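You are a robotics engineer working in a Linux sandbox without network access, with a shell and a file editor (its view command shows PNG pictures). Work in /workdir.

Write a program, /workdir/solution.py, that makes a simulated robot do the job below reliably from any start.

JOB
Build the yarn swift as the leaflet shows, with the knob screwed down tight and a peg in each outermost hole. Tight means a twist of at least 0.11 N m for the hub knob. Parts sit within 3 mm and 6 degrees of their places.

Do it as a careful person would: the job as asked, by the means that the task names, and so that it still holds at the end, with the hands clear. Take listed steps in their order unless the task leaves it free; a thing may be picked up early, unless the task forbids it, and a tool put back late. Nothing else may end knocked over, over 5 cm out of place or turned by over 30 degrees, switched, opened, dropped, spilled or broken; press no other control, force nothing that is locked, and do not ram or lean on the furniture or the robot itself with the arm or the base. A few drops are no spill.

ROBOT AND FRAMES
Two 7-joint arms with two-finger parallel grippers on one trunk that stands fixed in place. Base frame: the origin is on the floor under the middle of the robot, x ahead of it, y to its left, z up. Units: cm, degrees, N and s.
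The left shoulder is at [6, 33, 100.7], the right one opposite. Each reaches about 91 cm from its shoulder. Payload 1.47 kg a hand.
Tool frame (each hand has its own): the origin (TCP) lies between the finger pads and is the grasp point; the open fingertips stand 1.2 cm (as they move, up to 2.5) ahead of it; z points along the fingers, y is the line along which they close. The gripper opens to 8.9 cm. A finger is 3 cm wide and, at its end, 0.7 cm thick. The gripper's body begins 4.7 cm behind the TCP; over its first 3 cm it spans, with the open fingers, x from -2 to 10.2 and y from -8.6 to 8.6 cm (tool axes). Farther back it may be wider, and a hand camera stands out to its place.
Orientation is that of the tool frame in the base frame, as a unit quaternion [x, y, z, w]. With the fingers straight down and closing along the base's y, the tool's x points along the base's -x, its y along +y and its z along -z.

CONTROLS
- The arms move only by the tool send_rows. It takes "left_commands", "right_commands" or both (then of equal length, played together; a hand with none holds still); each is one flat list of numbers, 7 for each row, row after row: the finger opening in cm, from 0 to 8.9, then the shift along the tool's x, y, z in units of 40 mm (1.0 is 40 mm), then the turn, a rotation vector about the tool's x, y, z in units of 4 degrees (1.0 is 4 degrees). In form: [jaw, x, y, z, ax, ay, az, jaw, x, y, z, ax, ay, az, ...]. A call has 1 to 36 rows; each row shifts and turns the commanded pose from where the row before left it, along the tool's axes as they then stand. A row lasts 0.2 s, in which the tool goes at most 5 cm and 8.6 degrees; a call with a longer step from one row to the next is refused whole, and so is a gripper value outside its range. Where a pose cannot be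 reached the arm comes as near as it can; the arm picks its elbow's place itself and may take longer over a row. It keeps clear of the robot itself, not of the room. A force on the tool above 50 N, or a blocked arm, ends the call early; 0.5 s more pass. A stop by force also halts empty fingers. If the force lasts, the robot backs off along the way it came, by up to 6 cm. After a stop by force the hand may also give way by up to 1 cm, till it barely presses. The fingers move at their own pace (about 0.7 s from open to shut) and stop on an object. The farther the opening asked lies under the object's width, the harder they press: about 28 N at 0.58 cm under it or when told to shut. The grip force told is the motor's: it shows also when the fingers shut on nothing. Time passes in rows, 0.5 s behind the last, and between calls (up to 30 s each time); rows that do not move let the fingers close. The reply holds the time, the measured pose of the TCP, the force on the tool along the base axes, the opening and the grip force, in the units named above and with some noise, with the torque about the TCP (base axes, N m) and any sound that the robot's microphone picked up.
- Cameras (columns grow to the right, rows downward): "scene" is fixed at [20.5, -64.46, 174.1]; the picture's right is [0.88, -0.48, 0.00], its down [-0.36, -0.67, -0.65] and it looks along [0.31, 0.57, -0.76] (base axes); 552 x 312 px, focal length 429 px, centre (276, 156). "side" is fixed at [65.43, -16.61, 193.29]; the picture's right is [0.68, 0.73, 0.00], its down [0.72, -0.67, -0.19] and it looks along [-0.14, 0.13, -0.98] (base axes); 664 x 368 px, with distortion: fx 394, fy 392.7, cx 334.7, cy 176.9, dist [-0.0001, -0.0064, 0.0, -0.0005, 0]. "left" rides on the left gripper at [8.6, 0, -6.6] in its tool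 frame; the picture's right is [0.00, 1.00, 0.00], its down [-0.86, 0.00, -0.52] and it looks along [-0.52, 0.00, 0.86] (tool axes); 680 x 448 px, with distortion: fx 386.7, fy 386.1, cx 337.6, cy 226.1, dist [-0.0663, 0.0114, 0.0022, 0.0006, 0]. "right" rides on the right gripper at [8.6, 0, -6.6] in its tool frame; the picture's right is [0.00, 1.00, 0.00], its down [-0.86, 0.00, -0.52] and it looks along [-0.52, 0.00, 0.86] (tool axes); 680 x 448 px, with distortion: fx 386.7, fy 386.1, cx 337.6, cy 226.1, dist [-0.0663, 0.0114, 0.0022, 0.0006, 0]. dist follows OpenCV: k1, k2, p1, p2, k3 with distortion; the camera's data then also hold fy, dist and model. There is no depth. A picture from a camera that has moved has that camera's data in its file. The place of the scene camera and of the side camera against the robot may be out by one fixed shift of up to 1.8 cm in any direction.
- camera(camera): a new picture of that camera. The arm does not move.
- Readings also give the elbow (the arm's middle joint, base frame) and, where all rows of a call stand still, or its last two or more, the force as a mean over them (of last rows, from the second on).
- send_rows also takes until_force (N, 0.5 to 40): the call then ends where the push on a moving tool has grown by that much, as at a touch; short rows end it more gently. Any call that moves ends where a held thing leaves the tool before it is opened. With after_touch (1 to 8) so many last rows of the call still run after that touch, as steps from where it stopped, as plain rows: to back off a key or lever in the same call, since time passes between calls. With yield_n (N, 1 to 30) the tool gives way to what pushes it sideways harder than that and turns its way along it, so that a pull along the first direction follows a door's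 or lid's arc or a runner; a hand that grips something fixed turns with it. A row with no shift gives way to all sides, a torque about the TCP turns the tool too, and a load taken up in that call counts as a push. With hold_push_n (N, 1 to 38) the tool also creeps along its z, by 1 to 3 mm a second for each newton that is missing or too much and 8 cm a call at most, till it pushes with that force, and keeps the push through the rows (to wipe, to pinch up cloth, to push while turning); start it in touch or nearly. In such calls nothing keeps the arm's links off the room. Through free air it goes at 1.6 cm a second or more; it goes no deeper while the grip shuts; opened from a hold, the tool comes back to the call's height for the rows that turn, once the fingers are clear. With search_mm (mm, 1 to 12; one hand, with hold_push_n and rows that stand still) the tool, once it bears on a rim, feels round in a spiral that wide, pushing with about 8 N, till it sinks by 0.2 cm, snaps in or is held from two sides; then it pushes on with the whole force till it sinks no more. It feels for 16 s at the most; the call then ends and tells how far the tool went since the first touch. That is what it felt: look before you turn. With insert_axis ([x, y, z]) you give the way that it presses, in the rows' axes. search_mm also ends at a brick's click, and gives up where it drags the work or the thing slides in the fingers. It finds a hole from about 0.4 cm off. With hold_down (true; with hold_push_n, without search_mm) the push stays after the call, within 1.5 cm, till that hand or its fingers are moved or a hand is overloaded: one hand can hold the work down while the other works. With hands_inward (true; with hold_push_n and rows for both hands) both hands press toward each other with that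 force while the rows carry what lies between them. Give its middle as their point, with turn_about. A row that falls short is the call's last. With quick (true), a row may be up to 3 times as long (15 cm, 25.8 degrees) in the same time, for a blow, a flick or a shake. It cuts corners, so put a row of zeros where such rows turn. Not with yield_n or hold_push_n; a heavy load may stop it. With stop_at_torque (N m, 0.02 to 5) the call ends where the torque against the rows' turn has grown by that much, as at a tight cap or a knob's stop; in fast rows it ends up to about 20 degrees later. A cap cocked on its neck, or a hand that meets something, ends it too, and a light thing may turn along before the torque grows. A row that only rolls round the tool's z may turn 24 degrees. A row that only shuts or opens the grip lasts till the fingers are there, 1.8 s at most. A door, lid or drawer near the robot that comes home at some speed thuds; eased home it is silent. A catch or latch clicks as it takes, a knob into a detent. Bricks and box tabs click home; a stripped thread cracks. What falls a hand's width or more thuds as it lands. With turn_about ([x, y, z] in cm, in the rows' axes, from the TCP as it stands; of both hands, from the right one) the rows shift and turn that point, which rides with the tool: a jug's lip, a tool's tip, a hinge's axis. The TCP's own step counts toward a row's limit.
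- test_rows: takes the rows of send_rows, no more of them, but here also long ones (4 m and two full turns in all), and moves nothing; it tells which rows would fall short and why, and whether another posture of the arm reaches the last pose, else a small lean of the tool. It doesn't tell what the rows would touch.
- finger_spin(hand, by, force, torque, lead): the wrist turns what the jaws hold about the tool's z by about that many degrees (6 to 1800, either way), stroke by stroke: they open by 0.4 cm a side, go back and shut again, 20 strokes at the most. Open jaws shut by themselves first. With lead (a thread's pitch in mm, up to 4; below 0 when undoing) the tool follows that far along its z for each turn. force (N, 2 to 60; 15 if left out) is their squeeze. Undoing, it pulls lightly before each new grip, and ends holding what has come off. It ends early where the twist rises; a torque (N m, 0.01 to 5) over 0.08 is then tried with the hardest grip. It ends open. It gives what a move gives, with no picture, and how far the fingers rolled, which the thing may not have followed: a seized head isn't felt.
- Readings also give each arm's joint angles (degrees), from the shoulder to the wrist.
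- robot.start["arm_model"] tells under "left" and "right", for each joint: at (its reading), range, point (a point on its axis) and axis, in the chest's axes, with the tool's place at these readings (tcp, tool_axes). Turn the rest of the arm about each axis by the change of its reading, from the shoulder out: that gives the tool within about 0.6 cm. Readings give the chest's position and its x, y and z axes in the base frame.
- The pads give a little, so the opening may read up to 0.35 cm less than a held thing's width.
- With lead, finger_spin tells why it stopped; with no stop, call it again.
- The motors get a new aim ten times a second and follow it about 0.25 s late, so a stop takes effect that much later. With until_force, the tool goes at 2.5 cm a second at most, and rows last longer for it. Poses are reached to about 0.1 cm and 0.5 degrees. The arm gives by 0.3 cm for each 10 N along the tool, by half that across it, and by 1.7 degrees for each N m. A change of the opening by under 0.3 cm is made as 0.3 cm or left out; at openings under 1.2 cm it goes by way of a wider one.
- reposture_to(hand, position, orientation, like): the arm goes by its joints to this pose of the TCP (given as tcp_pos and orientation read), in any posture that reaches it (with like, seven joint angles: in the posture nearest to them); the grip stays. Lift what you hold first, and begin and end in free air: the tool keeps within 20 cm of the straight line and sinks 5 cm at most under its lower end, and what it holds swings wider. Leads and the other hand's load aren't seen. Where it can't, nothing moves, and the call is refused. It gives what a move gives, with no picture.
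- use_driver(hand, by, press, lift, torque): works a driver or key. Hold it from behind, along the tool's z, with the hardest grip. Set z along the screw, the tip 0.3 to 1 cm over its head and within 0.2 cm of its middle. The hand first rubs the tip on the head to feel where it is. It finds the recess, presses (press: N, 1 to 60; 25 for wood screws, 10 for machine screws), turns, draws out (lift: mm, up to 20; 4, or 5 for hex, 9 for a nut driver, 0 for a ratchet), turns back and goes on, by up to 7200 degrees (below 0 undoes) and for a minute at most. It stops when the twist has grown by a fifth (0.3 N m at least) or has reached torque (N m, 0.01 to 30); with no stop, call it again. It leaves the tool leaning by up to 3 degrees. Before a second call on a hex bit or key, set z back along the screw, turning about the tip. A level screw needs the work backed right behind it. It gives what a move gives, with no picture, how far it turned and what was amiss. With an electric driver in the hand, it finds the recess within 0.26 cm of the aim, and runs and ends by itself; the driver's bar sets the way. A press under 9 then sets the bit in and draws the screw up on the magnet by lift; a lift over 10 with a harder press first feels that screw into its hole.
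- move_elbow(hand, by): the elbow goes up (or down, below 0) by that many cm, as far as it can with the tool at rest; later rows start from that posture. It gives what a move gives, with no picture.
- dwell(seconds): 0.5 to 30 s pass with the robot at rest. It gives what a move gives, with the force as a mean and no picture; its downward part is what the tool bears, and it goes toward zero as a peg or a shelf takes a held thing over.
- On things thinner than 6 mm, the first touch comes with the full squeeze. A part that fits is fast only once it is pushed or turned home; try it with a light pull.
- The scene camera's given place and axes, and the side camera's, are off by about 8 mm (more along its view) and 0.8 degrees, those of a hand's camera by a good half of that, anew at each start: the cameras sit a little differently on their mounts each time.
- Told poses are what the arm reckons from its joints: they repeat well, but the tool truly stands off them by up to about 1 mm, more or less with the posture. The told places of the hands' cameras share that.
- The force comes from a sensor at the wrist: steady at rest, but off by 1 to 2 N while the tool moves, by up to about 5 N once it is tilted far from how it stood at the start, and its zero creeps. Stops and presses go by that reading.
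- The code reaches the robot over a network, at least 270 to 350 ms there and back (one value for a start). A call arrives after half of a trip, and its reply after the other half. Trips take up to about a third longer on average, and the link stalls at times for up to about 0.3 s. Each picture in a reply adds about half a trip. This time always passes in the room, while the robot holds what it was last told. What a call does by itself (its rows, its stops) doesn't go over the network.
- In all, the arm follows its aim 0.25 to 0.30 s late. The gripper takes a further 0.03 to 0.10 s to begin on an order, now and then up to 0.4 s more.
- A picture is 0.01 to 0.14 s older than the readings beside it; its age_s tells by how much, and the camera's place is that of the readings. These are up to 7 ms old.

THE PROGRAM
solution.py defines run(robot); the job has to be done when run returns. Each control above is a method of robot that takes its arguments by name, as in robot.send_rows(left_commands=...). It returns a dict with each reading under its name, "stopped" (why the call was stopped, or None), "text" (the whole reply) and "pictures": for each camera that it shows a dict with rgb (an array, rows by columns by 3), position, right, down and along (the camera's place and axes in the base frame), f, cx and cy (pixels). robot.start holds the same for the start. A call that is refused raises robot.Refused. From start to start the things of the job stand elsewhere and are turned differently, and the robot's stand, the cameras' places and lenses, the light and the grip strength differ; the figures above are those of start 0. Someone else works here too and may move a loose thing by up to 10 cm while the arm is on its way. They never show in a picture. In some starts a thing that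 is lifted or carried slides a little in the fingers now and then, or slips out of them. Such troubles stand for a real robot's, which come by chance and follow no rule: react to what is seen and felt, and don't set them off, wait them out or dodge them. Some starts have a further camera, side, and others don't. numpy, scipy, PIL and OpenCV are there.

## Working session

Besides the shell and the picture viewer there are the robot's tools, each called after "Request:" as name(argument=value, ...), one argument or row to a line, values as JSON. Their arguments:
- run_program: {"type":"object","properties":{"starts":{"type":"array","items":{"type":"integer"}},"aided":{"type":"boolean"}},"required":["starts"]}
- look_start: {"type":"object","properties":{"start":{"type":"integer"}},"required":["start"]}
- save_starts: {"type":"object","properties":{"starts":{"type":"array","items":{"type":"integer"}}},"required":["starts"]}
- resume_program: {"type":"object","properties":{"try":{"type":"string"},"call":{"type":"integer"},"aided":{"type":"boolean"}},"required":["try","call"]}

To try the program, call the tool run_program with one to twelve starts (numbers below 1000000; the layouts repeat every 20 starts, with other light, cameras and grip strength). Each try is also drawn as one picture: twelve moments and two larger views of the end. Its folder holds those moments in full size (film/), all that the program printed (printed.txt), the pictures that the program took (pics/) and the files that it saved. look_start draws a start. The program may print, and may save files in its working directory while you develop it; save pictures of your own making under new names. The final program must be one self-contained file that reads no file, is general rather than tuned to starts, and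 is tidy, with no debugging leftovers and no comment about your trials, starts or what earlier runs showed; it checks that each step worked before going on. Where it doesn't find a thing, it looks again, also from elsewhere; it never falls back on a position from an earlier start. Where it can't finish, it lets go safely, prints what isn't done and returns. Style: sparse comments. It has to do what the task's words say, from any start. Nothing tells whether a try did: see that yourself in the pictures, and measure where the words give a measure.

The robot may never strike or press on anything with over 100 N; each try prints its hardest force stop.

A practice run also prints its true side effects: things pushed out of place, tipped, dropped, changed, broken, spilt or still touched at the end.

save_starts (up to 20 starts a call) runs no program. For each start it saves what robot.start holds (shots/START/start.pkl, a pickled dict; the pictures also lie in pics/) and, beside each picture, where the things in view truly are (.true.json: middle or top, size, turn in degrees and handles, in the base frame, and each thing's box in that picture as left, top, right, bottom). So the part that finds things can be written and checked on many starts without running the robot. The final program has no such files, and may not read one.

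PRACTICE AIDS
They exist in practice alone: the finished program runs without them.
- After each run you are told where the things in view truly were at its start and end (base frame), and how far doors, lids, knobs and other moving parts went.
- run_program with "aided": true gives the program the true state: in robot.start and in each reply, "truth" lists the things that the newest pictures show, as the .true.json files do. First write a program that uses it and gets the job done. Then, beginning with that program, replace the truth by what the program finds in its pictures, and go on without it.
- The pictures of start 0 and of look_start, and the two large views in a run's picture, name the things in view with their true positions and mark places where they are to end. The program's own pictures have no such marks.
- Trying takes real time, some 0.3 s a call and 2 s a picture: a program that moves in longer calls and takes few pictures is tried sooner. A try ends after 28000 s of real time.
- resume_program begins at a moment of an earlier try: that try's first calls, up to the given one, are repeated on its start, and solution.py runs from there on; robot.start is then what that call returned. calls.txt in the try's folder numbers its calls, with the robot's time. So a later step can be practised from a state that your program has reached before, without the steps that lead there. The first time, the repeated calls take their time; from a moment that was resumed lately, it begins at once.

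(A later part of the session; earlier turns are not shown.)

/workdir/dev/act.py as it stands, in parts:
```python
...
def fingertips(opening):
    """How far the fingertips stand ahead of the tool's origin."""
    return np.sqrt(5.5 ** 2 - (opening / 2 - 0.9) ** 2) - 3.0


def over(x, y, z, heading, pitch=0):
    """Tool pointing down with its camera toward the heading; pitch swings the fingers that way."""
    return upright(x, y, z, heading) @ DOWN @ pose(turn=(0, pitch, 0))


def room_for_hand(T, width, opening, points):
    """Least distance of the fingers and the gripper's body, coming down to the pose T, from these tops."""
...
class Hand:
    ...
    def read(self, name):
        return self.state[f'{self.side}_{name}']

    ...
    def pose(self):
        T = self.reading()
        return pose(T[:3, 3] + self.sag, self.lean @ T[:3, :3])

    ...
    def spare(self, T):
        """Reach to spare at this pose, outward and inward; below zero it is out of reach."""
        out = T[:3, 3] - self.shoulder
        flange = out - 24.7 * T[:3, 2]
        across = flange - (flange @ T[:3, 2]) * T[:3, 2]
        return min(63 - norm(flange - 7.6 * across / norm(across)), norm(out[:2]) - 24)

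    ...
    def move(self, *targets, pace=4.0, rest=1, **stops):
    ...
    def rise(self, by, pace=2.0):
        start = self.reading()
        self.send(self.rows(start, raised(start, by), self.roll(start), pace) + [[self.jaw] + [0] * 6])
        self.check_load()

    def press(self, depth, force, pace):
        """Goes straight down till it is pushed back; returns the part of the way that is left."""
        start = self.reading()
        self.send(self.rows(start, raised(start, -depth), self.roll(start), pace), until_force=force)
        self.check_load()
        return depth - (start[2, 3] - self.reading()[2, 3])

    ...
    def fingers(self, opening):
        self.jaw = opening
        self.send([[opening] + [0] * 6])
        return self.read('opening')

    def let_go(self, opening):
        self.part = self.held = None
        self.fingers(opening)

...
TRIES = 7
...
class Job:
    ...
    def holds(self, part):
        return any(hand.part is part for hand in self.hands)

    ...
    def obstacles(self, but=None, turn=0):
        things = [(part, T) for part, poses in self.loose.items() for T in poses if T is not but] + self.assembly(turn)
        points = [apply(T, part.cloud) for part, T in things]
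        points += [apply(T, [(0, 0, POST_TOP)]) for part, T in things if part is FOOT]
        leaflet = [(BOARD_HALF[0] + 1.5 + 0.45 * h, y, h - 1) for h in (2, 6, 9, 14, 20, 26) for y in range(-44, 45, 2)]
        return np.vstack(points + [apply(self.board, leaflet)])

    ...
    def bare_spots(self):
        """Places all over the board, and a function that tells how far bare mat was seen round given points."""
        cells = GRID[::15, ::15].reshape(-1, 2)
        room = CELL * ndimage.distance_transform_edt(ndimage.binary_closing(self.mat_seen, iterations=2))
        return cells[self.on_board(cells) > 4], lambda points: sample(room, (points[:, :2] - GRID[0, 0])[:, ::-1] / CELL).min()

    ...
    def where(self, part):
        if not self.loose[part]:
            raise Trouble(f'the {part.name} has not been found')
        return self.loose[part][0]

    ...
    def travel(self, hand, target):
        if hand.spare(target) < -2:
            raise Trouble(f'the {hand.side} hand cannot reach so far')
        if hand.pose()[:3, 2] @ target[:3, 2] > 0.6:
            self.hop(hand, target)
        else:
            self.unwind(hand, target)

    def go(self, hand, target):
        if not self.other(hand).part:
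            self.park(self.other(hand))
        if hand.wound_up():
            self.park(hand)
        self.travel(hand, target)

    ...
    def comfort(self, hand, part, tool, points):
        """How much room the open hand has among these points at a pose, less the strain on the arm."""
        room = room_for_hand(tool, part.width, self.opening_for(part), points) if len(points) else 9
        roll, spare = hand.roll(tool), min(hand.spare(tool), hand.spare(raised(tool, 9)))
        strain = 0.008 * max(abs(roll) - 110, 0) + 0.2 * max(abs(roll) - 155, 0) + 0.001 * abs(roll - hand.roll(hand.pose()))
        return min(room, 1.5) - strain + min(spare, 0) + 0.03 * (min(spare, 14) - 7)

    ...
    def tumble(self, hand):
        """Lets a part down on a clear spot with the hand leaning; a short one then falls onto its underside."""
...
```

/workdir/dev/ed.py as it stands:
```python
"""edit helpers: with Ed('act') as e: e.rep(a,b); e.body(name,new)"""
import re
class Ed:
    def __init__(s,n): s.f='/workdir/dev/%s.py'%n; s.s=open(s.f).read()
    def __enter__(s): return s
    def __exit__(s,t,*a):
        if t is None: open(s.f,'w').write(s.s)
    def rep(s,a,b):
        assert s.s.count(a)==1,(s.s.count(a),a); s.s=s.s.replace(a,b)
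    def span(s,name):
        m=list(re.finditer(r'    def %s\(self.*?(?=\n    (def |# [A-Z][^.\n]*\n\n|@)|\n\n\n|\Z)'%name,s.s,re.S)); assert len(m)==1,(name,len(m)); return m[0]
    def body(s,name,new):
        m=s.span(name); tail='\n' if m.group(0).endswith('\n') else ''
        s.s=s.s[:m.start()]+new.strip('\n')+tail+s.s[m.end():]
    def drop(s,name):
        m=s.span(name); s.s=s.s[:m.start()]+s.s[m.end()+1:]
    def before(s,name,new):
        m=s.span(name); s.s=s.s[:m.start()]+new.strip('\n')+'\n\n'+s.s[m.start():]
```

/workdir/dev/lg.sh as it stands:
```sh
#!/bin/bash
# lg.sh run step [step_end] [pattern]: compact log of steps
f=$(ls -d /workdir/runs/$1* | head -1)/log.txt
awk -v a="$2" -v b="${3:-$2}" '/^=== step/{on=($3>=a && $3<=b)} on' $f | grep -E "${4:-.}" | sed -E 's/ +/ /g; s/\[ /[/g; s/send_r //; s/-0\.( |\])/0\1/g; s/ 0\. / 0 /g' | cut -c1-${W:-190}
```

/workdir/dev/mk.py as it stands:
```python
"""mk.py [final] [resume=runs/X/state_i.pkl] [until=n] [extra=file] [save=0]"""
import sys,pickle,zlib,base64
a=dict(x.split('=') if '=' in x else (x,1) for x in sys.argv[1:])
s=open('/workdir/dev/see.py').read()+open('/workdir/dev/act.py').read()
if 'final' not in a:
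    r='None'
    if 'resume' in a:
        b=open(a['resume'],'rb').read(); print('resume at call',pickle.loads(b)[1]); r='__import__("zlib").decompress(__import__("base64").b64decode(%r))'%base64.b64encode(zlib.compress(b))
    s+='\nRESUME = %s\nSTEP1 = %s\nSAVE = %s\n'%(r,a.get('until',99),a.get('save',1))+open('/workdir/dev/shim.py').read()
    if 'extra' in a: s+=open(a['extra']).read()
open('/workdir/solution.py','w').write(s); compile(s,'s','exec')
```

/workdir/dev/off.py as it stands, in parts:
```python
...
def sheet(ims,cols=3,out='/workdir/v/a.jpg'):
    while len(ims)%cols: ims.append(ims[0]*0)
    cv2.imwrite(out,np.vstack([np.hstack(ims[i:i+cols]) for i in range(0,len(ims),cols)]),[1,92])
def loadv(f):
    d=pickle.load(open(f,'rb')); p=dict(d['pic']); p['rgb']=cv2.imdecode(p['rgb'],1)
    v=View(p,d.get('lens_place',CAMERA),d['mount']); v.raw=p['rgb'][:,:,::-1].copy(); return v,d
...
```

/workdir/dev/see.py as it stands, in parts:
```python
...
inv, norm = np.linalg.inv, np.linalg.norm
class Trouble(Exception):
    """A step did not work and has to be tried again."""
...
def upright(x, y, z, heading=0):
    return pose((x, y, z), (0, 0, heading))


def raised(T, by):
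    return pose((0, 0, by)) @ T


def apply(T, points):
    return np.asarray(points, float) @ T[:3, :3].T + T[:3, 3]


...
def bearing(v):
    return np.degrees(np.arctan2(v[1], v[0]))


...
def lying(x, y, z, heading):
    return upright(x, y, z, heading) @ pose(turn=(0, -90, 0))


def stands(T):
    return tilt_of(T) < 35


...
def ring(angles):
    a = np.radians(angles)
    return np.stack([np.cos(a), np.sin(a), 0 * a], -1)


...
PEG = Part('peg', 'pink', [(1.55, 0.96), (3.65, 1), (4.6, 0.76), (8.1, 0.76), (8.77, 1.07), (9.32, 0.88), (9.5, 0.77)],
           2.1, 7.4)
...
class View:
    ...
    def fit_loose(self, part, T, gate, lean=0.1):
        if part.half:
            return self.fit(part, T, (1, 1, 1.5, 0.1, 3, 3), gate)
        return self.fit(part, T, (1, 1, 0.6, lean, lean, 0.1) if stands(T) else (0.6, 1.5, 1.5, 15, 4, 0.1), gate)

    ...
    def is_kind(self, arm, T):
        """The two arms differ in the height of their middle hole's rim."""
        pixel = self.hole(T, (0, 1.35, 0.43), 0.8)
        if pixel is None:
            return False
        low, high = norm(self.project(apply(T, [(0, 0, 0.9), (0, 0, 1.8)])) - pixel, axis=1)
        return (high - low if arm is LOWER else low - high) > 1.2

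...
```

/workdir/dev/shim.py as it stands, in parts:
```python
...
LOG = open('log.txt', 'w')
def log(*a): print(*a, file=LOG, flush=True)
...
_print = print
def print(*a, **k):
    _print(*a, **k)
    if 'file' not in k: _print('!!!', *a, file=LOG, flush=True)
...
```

```bash
cd /workdir && W=170 dev/lg.sh 043_start0 9 9 'EXP|!!!|refit|STOP|peg \[|look . in hover' | head -50; echo; W=170 dev/lg.sh 043_start1/ 9 9 'EXP|!!!|refit|STOP' | head -40
```

```text
#323 look r in hover [64.43 -27.15 90.11] hd 29.7 tilt 0.1
 refit peg [64.54 -27.06 75.42] hd -0.0 tilt 0.0 d [0.16 0.07 0.13] [-0.01 -0.02 0 ] sc 217 su 0.80 h 0 true [64.5, -27.0] z 75.4 yaw 90.0 tilt 0
 refit peg [64.55 -27.05 75.44] hd -0.0 tilt 0.0 d [0.01 0.01 0 ] [-0.02 -0.02 0 ] sc 217 su 0.80 h 0 true [64.5, -27.0] z 75.4 yaw 90.0 tilt 0
#325 look r in hover [64.53 -27.1 90.3 ] hd 30.2 tilt 0.1
 refit peg [64.52 -27.03 75.43] hd -0.0 tilt 0.0 d [-0.03 0.02 -0.02] [0. -0.01 0 ] sc 216 su 0.81 h 0 true [64.5, -27.0] z 75.4 yaw 90.0 tilt 0
 refit peg [64.53 -27.02 75.44] hd -0.0 tilt 0.0 d [0.01 0.01 0 ] [0 0 0] sc 215 su 0.81 h 0 true [64.5, -27.0] z 75.4 yaw 90.0 tilt 0
 HELD peg [0.05 -0.06 5.2 ] tilt 0
 in_hand peg [64.53 -26.97 78.39] hd 29.7 tilt 0.2 d [0.03 -0.02 -0.05] [-0.19 0.12 0 ] sc 232 su 0.55 h 0 true [64.5, -26.9] z 78.4 yaw 90.0 tilt 0
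 in_hand peg [64.45 -27. 78.3 ] hd 29.7 tilt 0.0 d [-0.45 -0.01 -0.13] [-0.15 -0.08 0 ] sc 250 su 0.60 h 0 true [64.5, -26.9] z 78.4 yaw 90.0 tilt 0
 in_hand peg [64.45 -27. 78.31] hd 29.7 tilt 0.0 d [-0.06 -0.01 -0.53] [-0.14 -0.05 0 ] sc 250 su 0.60 h 0 true [64.5, -26.9] z 78.4 yaw 90.0 tilt 0
 in_hand peg [64.43 -27.01 78.29] hd 29.7 tilt 0.0 d [0.33 -0.01 -0.14] [-0.14 -0.07 0 ] sc 250 su 0.60 h 0 true [64.5, -26.9] z 78.4 yaw 90.0 tilt 0
 in_hand peg [64.44 -27.01 78.29] hd 29.7 tilt 0.0 d [-0.07 -0.01 0.26] [-0.14 -0.11 0 ] sc 251 su 0.60 h 0 true [64.5, -26.9] z 78.4 yaw 90.0 tilt 0
 in_hand peg [64.45 -27. 78.25] hd 29.7 tilt 0.4 d [-0.06 -0.01 -0.18] [-0.15 -0.52 0 ] sc 252 su 0.61 h 0 true [64.5, -26.9] z 78.4 yaw 90.0 tilt 0
EXP lay [1.4 1.3 -1.1] racks at [60.14 -23.13 75.31]
 #334 849s r n=16 [52.66, -21.46, 79.74] F [1.3, -0.6, -0.9] open 2.06 j [-101, -62, 131, 154, 18, -62, 53] STOP stopped in row 16 (right hand): FORCE; the co
!!! Trying to put in peg 4: EXP laid down
 peg ['[61.63 -21.65 76.08] hd -0.6 tilt 89.9']
#372 look r in hover [59.04 -21.7 82.9 ] hd -1.2 tilt 0.4
 refit peg [61.74 -21.71 75.97] hd -0.9 tilt 87.7 d [-0.11 -0.06 -0.12] [0.32 2.18 0 ] sc 314 su 0.87 h 0 true [57.1, -21.5] z 74.8 yaw 89.0 tilt 89
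#374 look r in hover [59.19 -21.66 83.02] hd -0.6 tilt 0.3
 refit peg [61.77 -21.71 76.09] hd -1.0 tilt 88.1 d [0.12 0.01 -0.02] [0.08 -0.42 0 ] sc 292 su 0.82 h 0 true [57.1, -21.5] z 74.8 yaw 89.0 tilt 89
 #376 935s r n=12 [59.16, -21.45, 79.32] F [0.1, -0.4, 0.6] open 3.92 j [-17, 32, 32, 109, -24, 46, 29] STOP stopped in row 9 (right hand): FORCE; the com
EXP call shove
 #380 946s r n=21 [64.06, -21.53, 78.54] F [0.5, -0.2, 0.0] open 0.0 j [-14, 41, 30, 96, -25, 50, 28] STOP stopped in row 20 (right hand): FORCE; the co
!!! Trying to put in peg 4: the fingers met something on the way to the peg
 peg ['[55.08 -21.55 75.96] hd 179.6 tilt 87.6']
#420 look r in hover [52.34 -21.49 83. ] hd -0.9 tilt 0.0
 refit peg [55.46 -21.58 76.08] hd -0.8 tilt 88.3 d [0.1 -0.02 -0.38] [0.6 4.09 0 ] sc 314 su 0.86 h 0 true [50.8, -21.4] z 74.8 yaw 89.0 tilt 89
#422 look r in hover [51.3 -21.53 83. ] hd -0.1 tilt 0.0
 refit peg [55.45 -21.53 75.99] hd -0.7 tilt 87.9 d [-0.09 0.05 0 ] [0.08 0.38 0 ] sc 333 su 0.87 h 0 true [50.8, -21.4] z 74.8 yaw 89.0 tilt 89
EXP call hand_over
#433 look l in hover [38.11 -0.09 119.35] hd -69.8 tilt 0.1
 refit peg [37.27 -0.48 104.47] hd -100.0 tilt 6.6 d [0.51 -0.62 0.03] [-5.13 -4.01 0 ] sc 113 su 0.45 h 0 true [38.1, -0.1] z 104.4 yaw -37.0 tilt 2
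#435 look l in hover [38.2 0.09 118.52] hd -70.1 tilt 6.4
 refit peg [37.74 -1.5 104.71] hd -99.6 tilt 10.0 d [0.94 0.62 0.23] [3.49 -5.69 0 ] sc 92 su 0.32 h 0 true [38.0, -0.1] z 104.4 yaw -37.0 tilt 2
!!! Trying to put in peg 4: the peg is not where it was
 peg ['[55.67 -21.6 76.63] hd -0.4 tilt 87.3']
#466 look r in hover [52.98 -21.62 83.42] hd -0.9 tilt 0.0
 refit peg [55.54 -21.56 76.17] hd -0.2 tilt 88.5 d [-0.46 0.04 0.11] [0.22 -1.2 0 ] sc 302 su 0.86 h 0 true [50.8, -21.4] z 74.8 yaw 89.0 tilt 89
#468 look r in hover [51.34 -21.49 83.02] hd -0.4 tilt 0.0
 refit peg [55.61 -21.57 76.32] hd 0.4 tilt 89.3 d [0.15 -0.01 -0.06] [-0.18 -0.75 0 ] sc 334 su 0.87 h 0 true [50.8, -21.4] z 74.8 yaw 89.0 tilt 89
EXP call hand_over
#479 look l in hover [38.05 -0.1 119.33] hd -70.0 tilt 0.5
 refit peg [37.81 -2.37 105.05] hd -100.3 tilt 16.0 d [2.31 0.21 0.68] [0.22 -15.84 0 ] sc 89 su 0.29 h 0 true [38.1, 0.2] z 104.4 yaw -37.0 tilt 1
!!! Trying to put in peg 4: the peg is not where it was
 #488 1183s r n=19 [51.49, -21.36, 78.05] F [0.7, -0.2, -0.1] open 1.96 j [19, 18, -5, 128, 3, 34, 13] STOP stopped in row 19 (right hand): FORCE; the co
 peg ['[55.41 -21.63 76.11] hd -0.5 tilt 89.2']
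#513 look r in hover [52.77 -21.71 82.95] hd -0.9 tilt 0.0
 refit peg [55.71 -21.56 76.42] hd 1.0 tilt 89.8 d [0.32 0.07 -0.3 ] [-0.05 -0.59 0 ] sc 311 su 0.86 h 0 true [50.8, -21.4] z 74.8 yaw 89.0 tilt 89
#515 look r in hover [51.52 -21.42 83.12] hd -0.9 tilt 0.0
awk: fatal: cannot open file `/workdir/runs/043_start1/calls.txt/log.txt' for reading: Not a directory
```

```bash
cd /workdir && awk '/^=== step 9/{on=1} on' runs/043_start1/log.txt | awk '/EXP lay/{on=1} on' | grep -E -A6 'EXP call shove|refit' | grep -E 'refit|^  #|EXP' | sed -E 's/ +/ /g; s/\[ /[/g; s/send_r //; s/ j \[[^]]*\]//; s/ d \[.*sc / sc /; s/stopped in row//' | cut -c1-130 | head -48; cat dev/vs.py; python dev/vs.py 043_start0 3 0.7 433 435 479
```

```text
 refit peg [54.87 -9.91 76.28] hd -0.4 tilt 89.3 sc 268 su 0.80 h 0 true [50.0, -10.3] z 74.7 yaw -88.0 tilt 89
 #373 940s r n=2 [52.18, -10.16, 82.98] F [-0.1, 0.4, -0.8] open 3.93 
 refit peg [54.79 -9.87 76.1 ] hd 1.2 tilt 88.7 sc 275 su 0.81 h 0 true [50.0, -10.3] z 74.7 yaw -88.0 tilt 89
 #375 942s r n=2 [52.09, -10.08, 81.48] F [0.0, 0.0, -0.9] open 3.93 
 #376 944s r n=12 [52.06, -10.07, 79.3] F [-0.4, 0.3, -0.2] open 3.93 STOP  10 (right hand): FORCE; the co
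EXP call shove
 #377 946s r n=4 [52.07, -10.2, 83.3] F [-0.2, 0.1, -0.5] open 3.93 
 #378 948s r n=1 [52.08, -10.19, 83.29] F [-0.3, 0.2, -0.6] open 0.0 
 #379 950s r n=6 [42.96, -10.69, 80.93] F [-0.4, 0.5, -1.0] open 0.0 
 #380 955s r n=21 [43.01, -10.66, 78.07] F [-0.3, 0.3, -0.9] open 0.0 
 #381 956s r n=2 [42.98, -10.67, 78.22] F [-0.5, 0.1, -0.8] open 0.0 
 #382 958s r n=19 [43.19, -10.66, 78.24] F [-0.6, -0.7, 1.4] open 0.0 STOP  3 (right hand): FORCE; the com
 refit peg [54.98 -9.87 76.56] hd 178.4 tilt 89.7 sc 264 su 0.79 h 0 true [50.0, -10.3] z 74.7 yaw -88.0 tilt 89
 #409 1009s r n=2 [52.32, -10.2, 83.25] F [-0.5, 0.1, -1.3] open 3.89 
 refit peg [54.86 -9.95 76.24] hd 4.7 tilt 89.3 sc 271 su 0.81 h 0 true [50.0, -10.3] z 74.7 yaw -88.0 tilt 89
 #411 1011s r n=2 [52.09, -10.17, 81.47] F [-0.3, 0.2, -0.9] open 3.89 
 #412 1014s r n=12 [52.15, -10.21, 79.32] F [-0.5, -0.6, -0.5] open 3.93 STOP  9 (right hand): FORCE; the com
EXP call shove
 #413 1016s r n=4 [52.07, -10.16, 83.32] F [-0.2, -0.7, -1.0] open 3.89 
 #414 1017s r n=1 [52.08, -10.16, 83.31] F [-0.2, -0.7, -1.0] open 0.0 
 #415 1019s r n=6 [43.04, -10.53, 80.91] F [-0.6, -0.1, -1.0] open 0.0 
 #416 1024s r n=21 [43.04, -10.56, 78.04] F [-0.3, -0.4, -0.8] open 0.0 
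 #417 1026s r n=2 [43.02, -10.56, 78.18] F [-0.3, -0.5, -0.9] open 0.0 
 #418 1027s r n=19 [43.18, -10.47, 78.21] F [-0.6, 0.1, 0.3] open 0.0 STOP  2 (right hand): FORCE; the com
 refit peg [55.04 -9.86 76.81] hd -150.5 tilt 88.3 sc 266 su 0.79 h 0 true [50.0, -10.3] z 74.7 yaw -88.0 tilt 89
 #442 1074s r n=9 [52.01, -9.82, 107.35] F [0.0, -0.1, -1.5] open 3.89 
 #443 1078s repost r n=0 [37.95, -65.99, 107.36] F [0.2, -0.4, -1.2] open 3.89 
 #444 1079s r n=2 [38.01, -66.13, 107.3] F [0.3, -0.2, -1.4] open 3.89 
 #445 1083s r n=15 [52.43, -10.02, 83.49] F [-0.3, -0.2, -1.5] open 3.89 
 refit peg [54.94 -9.86 76.37] hd -77.2 tilt 89.9 sc 275 su 0.83 h 0 true [50.0, -10.3] z 74.7 yaw -88.0 tilt 89
 #447 1085s r n=2 [52.2, -10.24, 83.11] F [0.0, -0.3, -1.4] open 3.89 
 refit peg [54.96 -9.91 76.48] hd -105.7 tilt 89.7 sc 275 su 0.81 h 0 true [50.0, -10.3] z 74.7 yaw -88.0 tilt 89
 #449 1087s r n=2 [52.23, -10.12, 81.66] F [-0.2, 0.3, -1.4] open 3.89 
 #450 1090s r n=12 [52.24, -10.06, 79.35] F [-0.6, -0.2, -0.9] open 3.89 STOP  10 (right hand): FORCE; the co
EXP call shove
 #451 1091s r n=4 [52.24, -10.15, 83.32] F [-0.1, -0.4, -1.4] open 3.89 
 #452 1093s r n=1 [52.25, -10.11, 83.32] F [-0.3, -0.3, -1.3] open 0.0 
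 #453 1095s r n=6 [43.11, -10.57, 80.97] F [-0.2, -0.1, -1.2] open 0.0 
 #454 1100s r n=21 [43.1, -10.55, 77.99] F [-0.3, -0.6, -1.2] open 0.0 
 #455 1101s r n=2 [43.13, -10.58, 78.24] F [-0.3, -0.4, -1.3] open 0.0 
 #456 1103s r n=19 [43.22, -10.57, 78.24] F [-1.0, -0.7, 0.5] open 0.0 STOP  3 (right hand): FORCE; the com
 refit peg [54.98 -9.88 76.55] hd 175.2 tilt 89.6 sc 268 su 0.80 h 0 true [50.0, -10.3] z 74.7 yaw -88.0 tilt 89
 #483 1154s r n=9 [52.14, -9.99, 107.39] F [0.0, 0.2, -1.6] open 3.89 
 #484 1157s repost r n=0 [37.91, -66.01, 107.32] F [-0.3, -0.1, -1.0] open 3.89 
 #485 1159s r n=2 [37.97, -66.14, 107.36] F [0.0, 0.1, -1.0] open 3.89 
 #486 1163s r n=15 [52.48, -10.24, 83.03] F [0.1, -0.1, -1.6] open 3.89 
 refit peg [54.87 -9.95 76.28] hd 6.7 tilt 89.3 sc 264 su 0.79 h 0 true [50.0, -10.3] z 74.7 yaw -88.0 tilt 89
 #488 1165s r n=2 [52.19, -10.17, 83.01] F [-0.3, -0.3, -1.1] open 3.89 
"""vs.py run cols scale n n n ... : sheet of logged views"""
import sys,os; sys.path.insert(0,'/workdir/dev')
from off import *
run=glob.glob('/workdir/runs/'+sys.argv[1]+'*')[0]; cols=int(sys.argv[2]); sc=float(sys.argv[3]); ims=[]
if os.path.exists('/workdir/v/a.jpg'): os.remove('/workdir/v/a.jpg')
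for n in sys.argv[4:]:
    v,d=loadv(f'{run}/v_{int(n):04d}.pkl'); im=cv2.resize(v.raw,None,fx=sc,fy=sc,interpolation=cv2.INTER_AREA if sc<1 else cv2.INTER_CUBIC)
    cv2.putText(im,n+' '+d['where'],(3,14),0,.5,(0,0,255),1); ims.append(im)
sheet(ims,cols)
```

View /workdir/v/a.jpg

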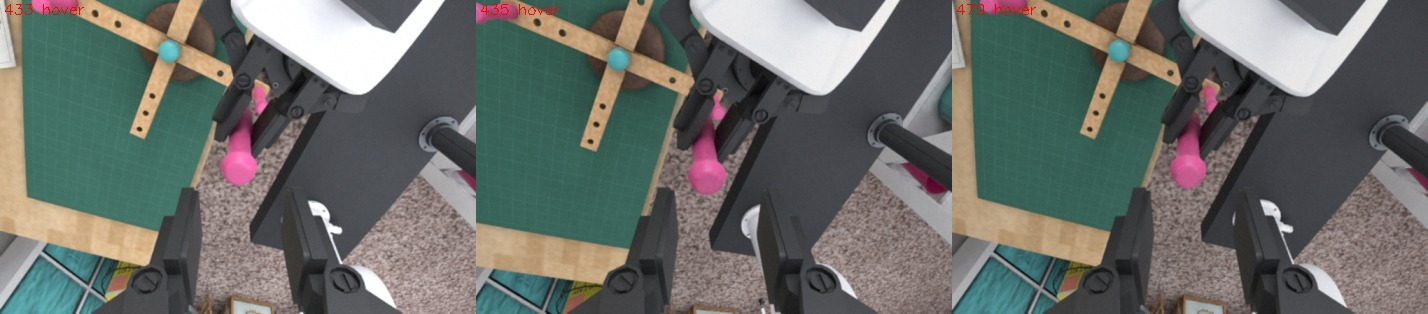

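```bash
cd /workdir && for s in 0 3 9; do echo == $s; grep -B7 '!!! Trying to put in peg .: the peg is not where' runs/043_start$s/log.txt | grep -E 'look|refit|!!!' | sed -E 's/ +/ /g; s/\[ /[/g' | cut -c1-170 | head -$([ $s = 0 ] && echo 4 || echo 9); done; echo; awk '/^=== step 9/{on=1} on' runs/043_start12/log.txt | awk '/EXP lay/{on=1} on' | grep -E 'refit|STOP|EXP' | sed -E 's/ +/ /g; s/\[ /[/g; s/send_r //; s/ j \[[^]]*\]//; s/ d \[.*sc / sc /; s/stopped in row//' | cut -c1-130 | head -22
```

```text
== 0
#260 look r in overview [44. 1.7 111.39] hd 1.5 tilt 31.1
#262 look r in hover [55.76 -27.76 90.29] hd -34.6 tilt 0.2
 refit peg [54.75 -28.11 75.77] hd -0.0 tilt 0.0 d [-0.89 -0.36 0.38] [0.01 -0.01 -0. ] sc 36 su 0.13 h 0 true [56.5, -27.0] z 75.4 yaw 90.0 tilt 0
!!! Trying to put in peg 3: the peg is not where it was
== 3
#415 look l in hover [37.79 -0.13 119.31] hd -69.8 tilt 0.0
 refit peg [37.53 -0.17 104.94] hd -99.7 tilt 6.0 d [0.2 -0.41 0.59] [-4.62 -3.66 0. ] sc 48 su 0.17 h 0 true [38.0, 0.1] z 104.4 yaw -55.0 tilt 0
!!! Trying to put in peg 4: the peg is not where it was
#459 look l in hover [37.65 -0.15 119.2 ] hd -70.1 tilt 0.6
 refit peg [37.29 0.36 104.51] hd -100.3 tilt 5.3 d [-0.21 -0.74 0.24] [-5.52 1.16 0. ] sc 93 su 0.36 h 0 true [37.9, 0.1] z 104.1 yaw -50.0 tilt 2
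!!! Trying to put in peg 4: the peg is not where it was
== 9
#405 look l in hover [47.3 -14.15 82.75] hd -172.7 tilt 0.3
 refit peg [44.19 -13.83 75.6 ] hd -166.9 tilt 79.9 d [-0.05 -0.63 -0.56] [-5.87 4.02 -0. ] sc 176 su 0.47 h 0 true [51.2, -13.7] z 74.7 yaw 92.0 tilt 89
#407 look l in hover [53.49 -13.68 83.96] hd -179.0 tilt 0.2
 refit peg [44.11 -13.82 76.06] hd -166.5 tilt 80.3 d [0.46 -0.03 -0.01] [-0.24 -0.38 0. ] sc 147 su 0.30 h 0 true [51.2, -13.7] z 74.7 yaw 92.0 tilt 89
!!! Trying to put in peg 4: the peg is not where it was

EXP lay [2.7 1.3 1.2] racks at [60.3 -33.83 75.47]
 #405 965s r n=16 [53.63, -32.53, 79.77] F [1.7, 0.8, -0.5] open 2.04 STOP  16 (right hand): FORCE; the co
!!! Trying to put in peg 4: EXP laid down
 refit peg [62.89 -32.53 76.13] hd -0.0 tilt 88.2 sc 286 su 0.82 h 0 true [58.1, -32.4] z 74.9 yaw 90.0 tilt 89
 refit peg [62.91 -32.52 76.23] hd -0.2 tilt 88.6 sc 311 su 0.88 h 0 true [58.1, -32.4] z 74.9 yaw 90.0 tilt 89
 #436 1023s r n=12 [60.23, -32.31, 79.32] F [0.6, -0.5, 0.6] open 3.89 STOP  10 (right hand): FORCE; the co
EXP call shove
 #442 1037s r n=19 [54.2, -32.41, 78.16] F [0.2, -0.2, 0.6] open 0.0 STOP  10 (right hand): FORCE; the co
 refit peg [65.52 -32.68 76.82] hd -179.8 tilt 88.7 sc 258 su 0.77 h 0 true [60.5, -32.6] z 74.8 yaw 90.0 tilt 89
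 refit peg [65.36 -32.64 76.29] hd 0.3 tilt 89.3 sc 293 su 0.86 h 0 true [60.5, -32.6] z 74.8 yaw 90.0 tilt 89
 #483 1111s r n=12 [62.61, -32.47, 79.36] F [0.5, -0.6, 0.9] open 3.89 STOP  10 (right hand): FORCE; the co
EXP call shove
 refit peg [71.65 -32.71 76.19] hd -0.4 tilt 88.1 sc 232 su 0.66 h 0 true [66.8, -32.6] z 74.8 yaw 90.0 tilt 89
 refit peg [71.56 -32.79 76.07] hd -0.4 tilt 88.2 sc 290 su 0.83 h 0 true [66.8, -32.6] z 74.8 yaw 90.0 tilt 89
EXP call hand_over
 refit peg [38.01 -0.02 104.3 ] hd -100.1 tilt 1.5 sc 134 su 0.54 h 0 true [37.9, 0.0] z 104.3 yaw -37.0 tilt 1
 refit peg [37.96 0.02 104.33] hd -100.1 tilt 1.4 sc 139 su 0.57 h 0 true [37.9, 0.0] z 104.3 yaw -37.0 tilt 1
```

```bash
cd /workdir && cat > /tmp/t9.py <<'EOF'
import sys; sys.path.insert(0,'/workdir/dev')
from off import *
ims=[]
for f in ('0/v_0262','3/v_0415','3/v_0459','9/v_0405','9/v_0407'):
    v,d=loadv('/workdir/runs/043_start'+f+'.pkl'); ims.append(cv2.resize(v.raw,None,fx=.7,fy=.7,interpolation=cv2.INTER_AREA))
sheet(ims,3)
EOF
python /tmp/t9.py; grep -E "peg \[|peg  *\[" runs/043_start0/log.txt | grep -v -E "refit|in_hand|HELD" | head -3;  grep -E "^    peg \[" runs/043_start9/log.txt | tail -3; grep -E "any_way" runs/043_start9/log.txt | tail -12 | sed -E 's/ +/ /g' | cut -c1-170
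```

```text
    peg ['[ 56.75 -18.55  75.01] hd -0.0 tilt 0.0', '[ 64.61 -18.57  75.11] hd -0.0 tilt 0.0', '[ 55.64 -27.75  75.39] hd -0.0 tilt 0.0', '[ 63.56 -27.64  75.72] hd -0.0 tilt 0.0']
EXP askew peg [18.  0.  0.]
    fit_askew peg [ 56.35 -19.03  78.3 ] hd 29.7 tilt 0.5 d [-0.    0.   -0.01] [-0.02 -0.11  0.  ] sc 261 su 0.64 h 0 true [56.4, -18.9] z 78.4 yaw 90.0 tilt 1
    peg ['[ 50.05 -13.48  75.97] hd 1.4 tilt 88.0']
    peg ['[ 44.82 -14.39  75.7 ] hd -161.4 tilt 83.8']
    peg ['[ 56.02 -13.34  75.69] hd 1.0 tilt 86.5']
 any_way peg seed [ 44. -14.] [ 49.61 -14.12 75.73] hd -0.4 tilt 84.0 axis [-0.99 0.01 0.1 ] sc 121 su 0.76 true [45.0, -13.9] z 74.8 yaw 92.0 tilt 89
 any_way peg seed [ 44.2 -13.8] [ 49.82 -13.55 76.19] hd 0.9 tilt 86.1 axis [-1. -0.03 0.07] sc 119 su 0.75 true [45.0, -13.9] z 74.8 yaw 92.0 tilt 89
 any_way peg seed [ 44.4 -13.8] [ 50.05 -13.48 75.97] hd 1.4 tilt 88.0 axis [-1. -0.05 0.03] sc 120 su 0.77 true [45.0, -13.9] z 74.8 yaw 92.0 tilt 89
 any_way peg seed [ 50.2 -13.6] [ 44.82 -14.39 75.7 ] hd -161.4 tilt 83.8 axis [0.99 0.12 0.11] sc 88 su 0.56 true [51.2, -13.7] z 74.7 yaw 92.0 tilt 89
 any_way peg seed [ 50.4 -13.6] [ 44.74 -13.31 77.2 ] hd 0.4 tilt 89.6 axis [ 1. 0.02 -0.01] sc 52 su 0.33 true [51.2, -13.7] z 74.7 yaw 92.0 tilt 89
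 any_way peg seed [ 50.6 -13.6] [ 44.94 -13.48 77.01] hd -0.0 tilt 89.3 axis [ 1. -0. -0.01] sc 57 su 0.36 true [51.2, -13.7] z 74.7 yaw 92.0 tilt 89
 any_way peg seed [ 50.2 -13.6] [ 55.82 -14.05 75.68] hd -0.6 tilt 84.9 axis [-1. 0.02 0.09] sc 120 su 0.74 true [51.2, -13.7] z 74.7 yaw 92.0 tilt 89
 any_way peg seed [ 50.4 -13.6] [ 56.02 -13.28 76.45] hd 0.2 tilt 87.1 axis [-1. -0.01 0.05] sc 122 su 0.74 true [51.2, -13.7] z 74.7 yaw 92.0 tilt 89
 any_way peg seed [ 50.4 -13.4] [ 56.02 -13.34 75.69] hd 1.0 tilt 86.5 axis [-1. -0.03 0.06] sc 139 su 0.89 true [51.2, -13.7] z 74.7 yaw 92.0 tilt 89
```

View /workdir/v/a.jpg

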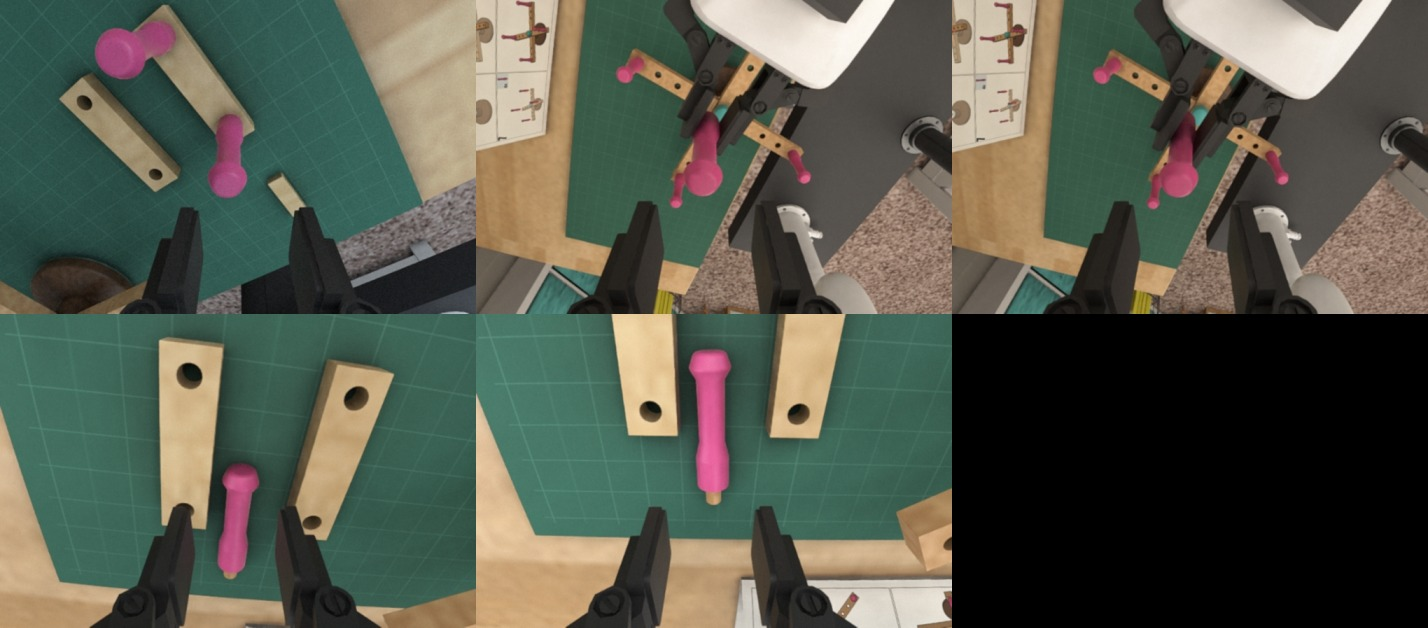

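```bash
cd /workdir && cat > /tmp/e6.py <<'EOF'
import sys; sys.path.insert(0,'/workdir/dev')
from ed import Ed
with Ed('see') as e:
    e.rep('''    def fit_loose(self, part, T, gate, lean=0.1):''','''    def fit_loose(self, part, T, gate):''')
    e.rep("(1, 1, 0.6, lean, lean, 0.1) if stands(T)","(1, 1, 0.6, 0.1, 0.1, 0.1) if stands(T)")
    e.before('fit_askew','''
    def fit_nearby(self, part, T):
        """The best fit a little way off the pose T or, if the part lies, also end for end."""
        seeds = [pose(shift) @ T for shift in ring(np.arange(0, 360, 60))]
        if not stands(T):
            seeds += [seed @ pose(2 * part.middle, (180, 0, 0)) for seed in seeds]
        return max((self.fit_loose(part, seed, 0.8) for seed in [T, *seeds]), key=lambda fit: fit.score)
''')
with Ed('act') as e:
    e.rep('''        fit = view.fit_loose(part, self.where(part), gate, 4 if self.holds(part) else 0.1)
''','''        fit = view.fit_loose(part, self.where(part), gate)
''')
    e.rep('''        if not (len(fit.holes) >= 3 and view.is_kind(part, fit.pose) if part.half else fit.support > 0.4):
''','''        if part is PEG and fit.support < 0.7:
            fit = max(fit, view.fit_nearby(part, self.where(part)), key=lambda fit: fit.score)
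        least = 0.3 if self.holds(part) else 0.4
        if not (len(fit.holes) >= 3 and view.is_kind(part, fit.pose) if part.half else fit.support > least):
''')
    e.body('shove','''
    def shove(self, hand, T):
        """Pushes a lying peg lengthwise with the shut fingers, so that one end comes clear of what it lies against."""
        middle, points, bare = apply(T, (0, 0, PEG.height / 2)), self.obstacles(T), self.bare_spots()[1]

        def way(heading, aside, flip):
            line = apply(upright(*middle, heading), [(x, aside, 0) for x in range(-7, 1)])
            tools = [over(x, y, self.floor + 0.2 + fingertips(0), heading + flip) for x, y, _ in line[[0, -1]]]
            room = min(self.comfort(hand, PEG, tool, points) for tool in tools)
            return room + min(bare(line), 2.5) - 0.2 * abs(aside), *tools

        options = product(bearing(T[:, 2]) + np.array([0, 180]), (-0.7, 0, 0.7), (0, 180))
        _, start, end = max((way(*option) for option in options), key=lambda way: way[0])
        hand.rise(4)
        hand.fingers(0)
        self.go(hand, raised(start, 3))
        hand.press(3, 2.5, 0.15)
        hand.rise(0.2)
        with suppress(Trouble):
            hand.move(pose((end - start)[:3, 3]) @ hand.pose(), pace=0.4, until_force=5)
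        hand.rise(4)
''')
EOF
python /tmp/e6.py; cat > /tmp/t10.py <<'EOF'
import sys; sys.path.insert(0,'/workdir/dev')
from off import *
def show(f,T):
    v,d=loadv(f); a=v.fit_loose(PEG,T,1.8); b=max(a,v.fit_nearby(PEG,T),key=lambda f:f.score) if a.support<.7 else a
    c=apply(b.pose,(0,0,4.75)); t=min([t for t in d['truth'] if 'peg' in t['name']],key=lambda t:norm(t['centre']-c))
    print(f[14:],'first %.2f best %.2f'%(a.support,b.support),'err',c-t['centre'],'axis',b.pose[:3,2],'true tilt',t['tilt'])
R='/workdir/runs/043_start'
show(R+'0/v_0262.pkl',upright(55.64,-27.75,75.39))
for n in (405,407): show(R+'9/v_%04d.pkl'%n,lying(44.82,-14.39,76.3,187))
import re
for lg in sorted(glob.glob('/workdir/runs/0[24]*/log.txt')):
    for m in re.finditer(r'#(\d+) look . in hover \[ *(3[78]\.\d*) +(-?0\.\d*) +11[89]',open(lg).read()):
        f=lg[:-7]+'v_%04d.pkl'%int(m.group(1))
        try: show(f,upright(38,0,104.3))
        except FileNotFoundError: pass
EOF
python /tmp/t10.py
```

```text
043_start0/v_0262.pkl first 0.13 best 0.88 err [-0.02 -0.12 -0.  ] axis [0. 0. 1.] true tilt 0
043_start9/v_0405.pkl first 0.49 best 0.97 err [ 0.1   0.04 -0.08] axis [-1.   -0.04  0.  ] true tilt 89
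043_start9/v_0407.pkl first 0.42 best 0.60 err [ 0.79  0.06 -1.  ] axis [-1.   -0.07  0.05] true tilt 89
020_start19/v_0308.pkl first 0.33 best 0.40 err [0.04 0.33 0.1 ] axis [0. 0. 1.] true tilt 5
020_start19/v_0344.pkl first 0.58 best 0.58 err [0.05 0.07 0.02] axis [ 0. -0.  1.] true tilt 1
020_start19/v_0346.pkl first 0.56 best 0.56 err [0.04 0.07 0.05] axis [ 0. -0.  1.] true tilt 1
021_start1/v_0467.pkl first 0.51 best 0.51 err [0.18 0.07 0.16] axis [ 0. -0.  1.] true tilt 2
021_start1/v_0469.pkl first 0.46 best 0.47 err [0.2  0.09 0.18] axis [ 0. -0.  1.] true tilt 2
021_start1/v_0515.pkl first 0.56 best 0.56 err [ 0.08 -0.03  0.12] axis [0. 0. 1.] true tilt 1
021_start1/v_0517.pkl first 0.54 best 0.54 err [ 0.08 -0.05  0.14] axis [0. 0. 1.] true tilt 1
021_start6/v_0585.pkl first 0.54 best 0.54 err [0.14 0.04 0.05] axis [0. 0. 1.] true tilt 1
021_start6/v_0587.pkl first 0.51 best 0.51 err [0.13 0.01 0.07] axis [0. 0. 1.] true tilt 1
021_start6/v_0626.pkl first 0.59 best 0.59 err [ 0.08 -0.04  0.08] axis [0. 0. 1.] true tilt 0
021_start6/v_0628.pkl first 0.60 best 0.60 err [ 0.12 -0.07  0.13] axis [0. 0. 1.] true tilt 0
026_start13/v_0564.pkl first 0.43 best 0.43 err [0.01 0.2  0.08] axis [0. 0. 1.] true tilt 3
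026_start13/v_0566.pkl first 0.44 best 0.44 err [-0.03  0.25  0.  ] axis [0. 0. 1.] true tilt 3
043_start0/v_0433.pkl first 0.42 best 0.42 err [ 0.04  0.13 -0.08] axis [0. 0. 1.] true tilt 2
043_start0/v_0435.pkl first 0.22 best 0.36 err [ 0.15  0.17 -0.07] axis [0. 0. 1.] true tilt 2
043_start0/v_0479.pkl first 0.46 best 0.46 err [ 0.01  0.09 -0.12] axis [0. 0. 1.] true tilt 1
043_start0/v_0526.pkl first 0.49 best 0.49 err [ 0.08 -0.04 -0.07] axis [0. 0. 1.] true tilt 0
043_start0/v_0570.pkl first 0.12 best 0.45 err [ 0.03 -0.05 -0.07] axis [-0. -0.  1.] true tilt 1
043_start0/v_0617.pkl first 0.25 best 0.46 err [-0.03  0.06 -0.11] axis [0. 0. 1.] true tilt 1
043_start12/v_0528.pkl first 0.49 best 0.50 err [ 0.18  0.18 -0.02] axis [0. 0. 1.] true tilt 1
043_start12/v_0530.pkl first 0.46 best 0.46 err [0.21 0.1  0.07] axis [0. 0. 1.] true tilt 1
043_start3/v_0415.pkl first 0.55 best 0.55 err [ 0.06 -0.02  0.03] axis [0. 0. 1.] true tilt 0
043_start3/v_0459.pkl first 0.45 best 0.45 err [0.05 0.1  0.05] axis [0. 0. 1.] true tilt 2
043_start3/v_0506.pkl first 0.45 best 0.45 err [ 0.11 -0.06  0.12] axis [0. 0. 1.] true tilt 1
043_start3/v_0508.pkl first 0.54 best 0.54 err [ 0.14 -0.03  0.08] axis [0. 0. 1.] true tilt 1
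043_start6/v_0344.pkl first 0.42 best 0.42 err [ 0.15 -0.02  0.07] axis [0. 0. 1.] true tilt 1
043_start6/v_0346.pkl first 0.42 best 0.42 err [0.13 0.   0.09] axis [0. 0. 1.] true tilt 1
043_start9/v_0444.pkl first 0.44 best 0.44 err [0.07 0.13 0.1 ] axis [0. 0. 1.] true tilt 3
043_start9/v_0446.pkl first 0.41 best 0.41 err [ 0.11 -0.05  0.3 ] axis [0. 0. 1.] true tilt 3
```

```bash
cd /workdir && cat > dev/x_lay.py <<'EOF'

# experiment: the last peg laid down or dropped by the racks, several times
import random
RND = random.Random(); EXP = dict(modes=['tight', 'drop', RND.choice(['across', 'tight', 'drop'])], centre=None); TRIES = 16
RND.shuffle(EXP['modes'])
_pick = Job.pick
def pick(self, part):
    if part is PEG and EXP['centre'] is None and len(self.loose[PEG]) == 4: EXP['centre'] = np.mean([T[:3, 3] for T in self.loose[PEG]], axis=0)
    hand = _pick(self, part)
    if part is PEG and len(self.pegged) == 3 and EXP['modes'] and EXP['centre'] is not None:
        mode = EXP['modes'][0]; c = np.r_[EXP['centre'][:2], self.floor]
        for _ in range(60):
            if mode == 'tight': dx, dy, a, pitch, z = RND.uniform(2, 7), RND.choice([-1.3, 1.3, 1.0, -1.0]), RND.uniform(-4, 4), 66, 2.5
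            elif mode == 'across': dx, dy, a, pitch, z = RND.uniform(-2, 6), RND.uniform(-7, 2), RND.uniform(-60, 20), 62, 4
            else: dx, dy, a, pitch, z = RND.choice([-4, 4]) + RND.uniform(-2, 2), RND.choice([-4, 4]) + RND.uniform(-2, 2), RND.uniform(-90, 0), RND.uniform(-5, 5), 3.5
            T = over(0, 0, 0, a, pitch); T[:3, 3] = c + (dx, dy, z) - (T @ hand.held)[:3, 3]
            if hand.spare(T) > 1 and hand.spare(raised(T, 8)) > 1 and room_for_hand(T, 2.1, 3.9, self.obstacles()) > 1.5: break
        else:
            log('EXP no lay', mode, hand.side)
            if hand.side == 'left':
                self.tumble(hand); raise Trouble('EXP tumbled')
            return hand
        del EXP['modes'][0]; log('EXP lay', mode, np.round([dx, dy, a], 1), hand.side)
        self.travel(hand, T)
        if mode != 'drop': hand.press(z - 0.2, 2, 0.15)
        hand.let_go(5); hand.rise(6)
        raise Trouble('EXP laid')
    return hand
Job.pick = pick
for _n in ('shove', 'lay_clear', 'hand_over', 'tumble', 'rack_peg'):
    def _w(self, *a, _f=getattr(Job, _n), _n=_n):
        log('EXP call', _n); return _f(self, *a)
    setattr(Job, _n, _w)
def print(*a, **k):
    if 'file' in k: return _print(*a, **k)
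    _print('!!!', *a, file=LOG, flush=True)
    if not str(a[0]).startswith('Trying'): _print(*a)
EOF
python dev/mk.py extra=dev/x_lay.py
```

```text
(no output)
```

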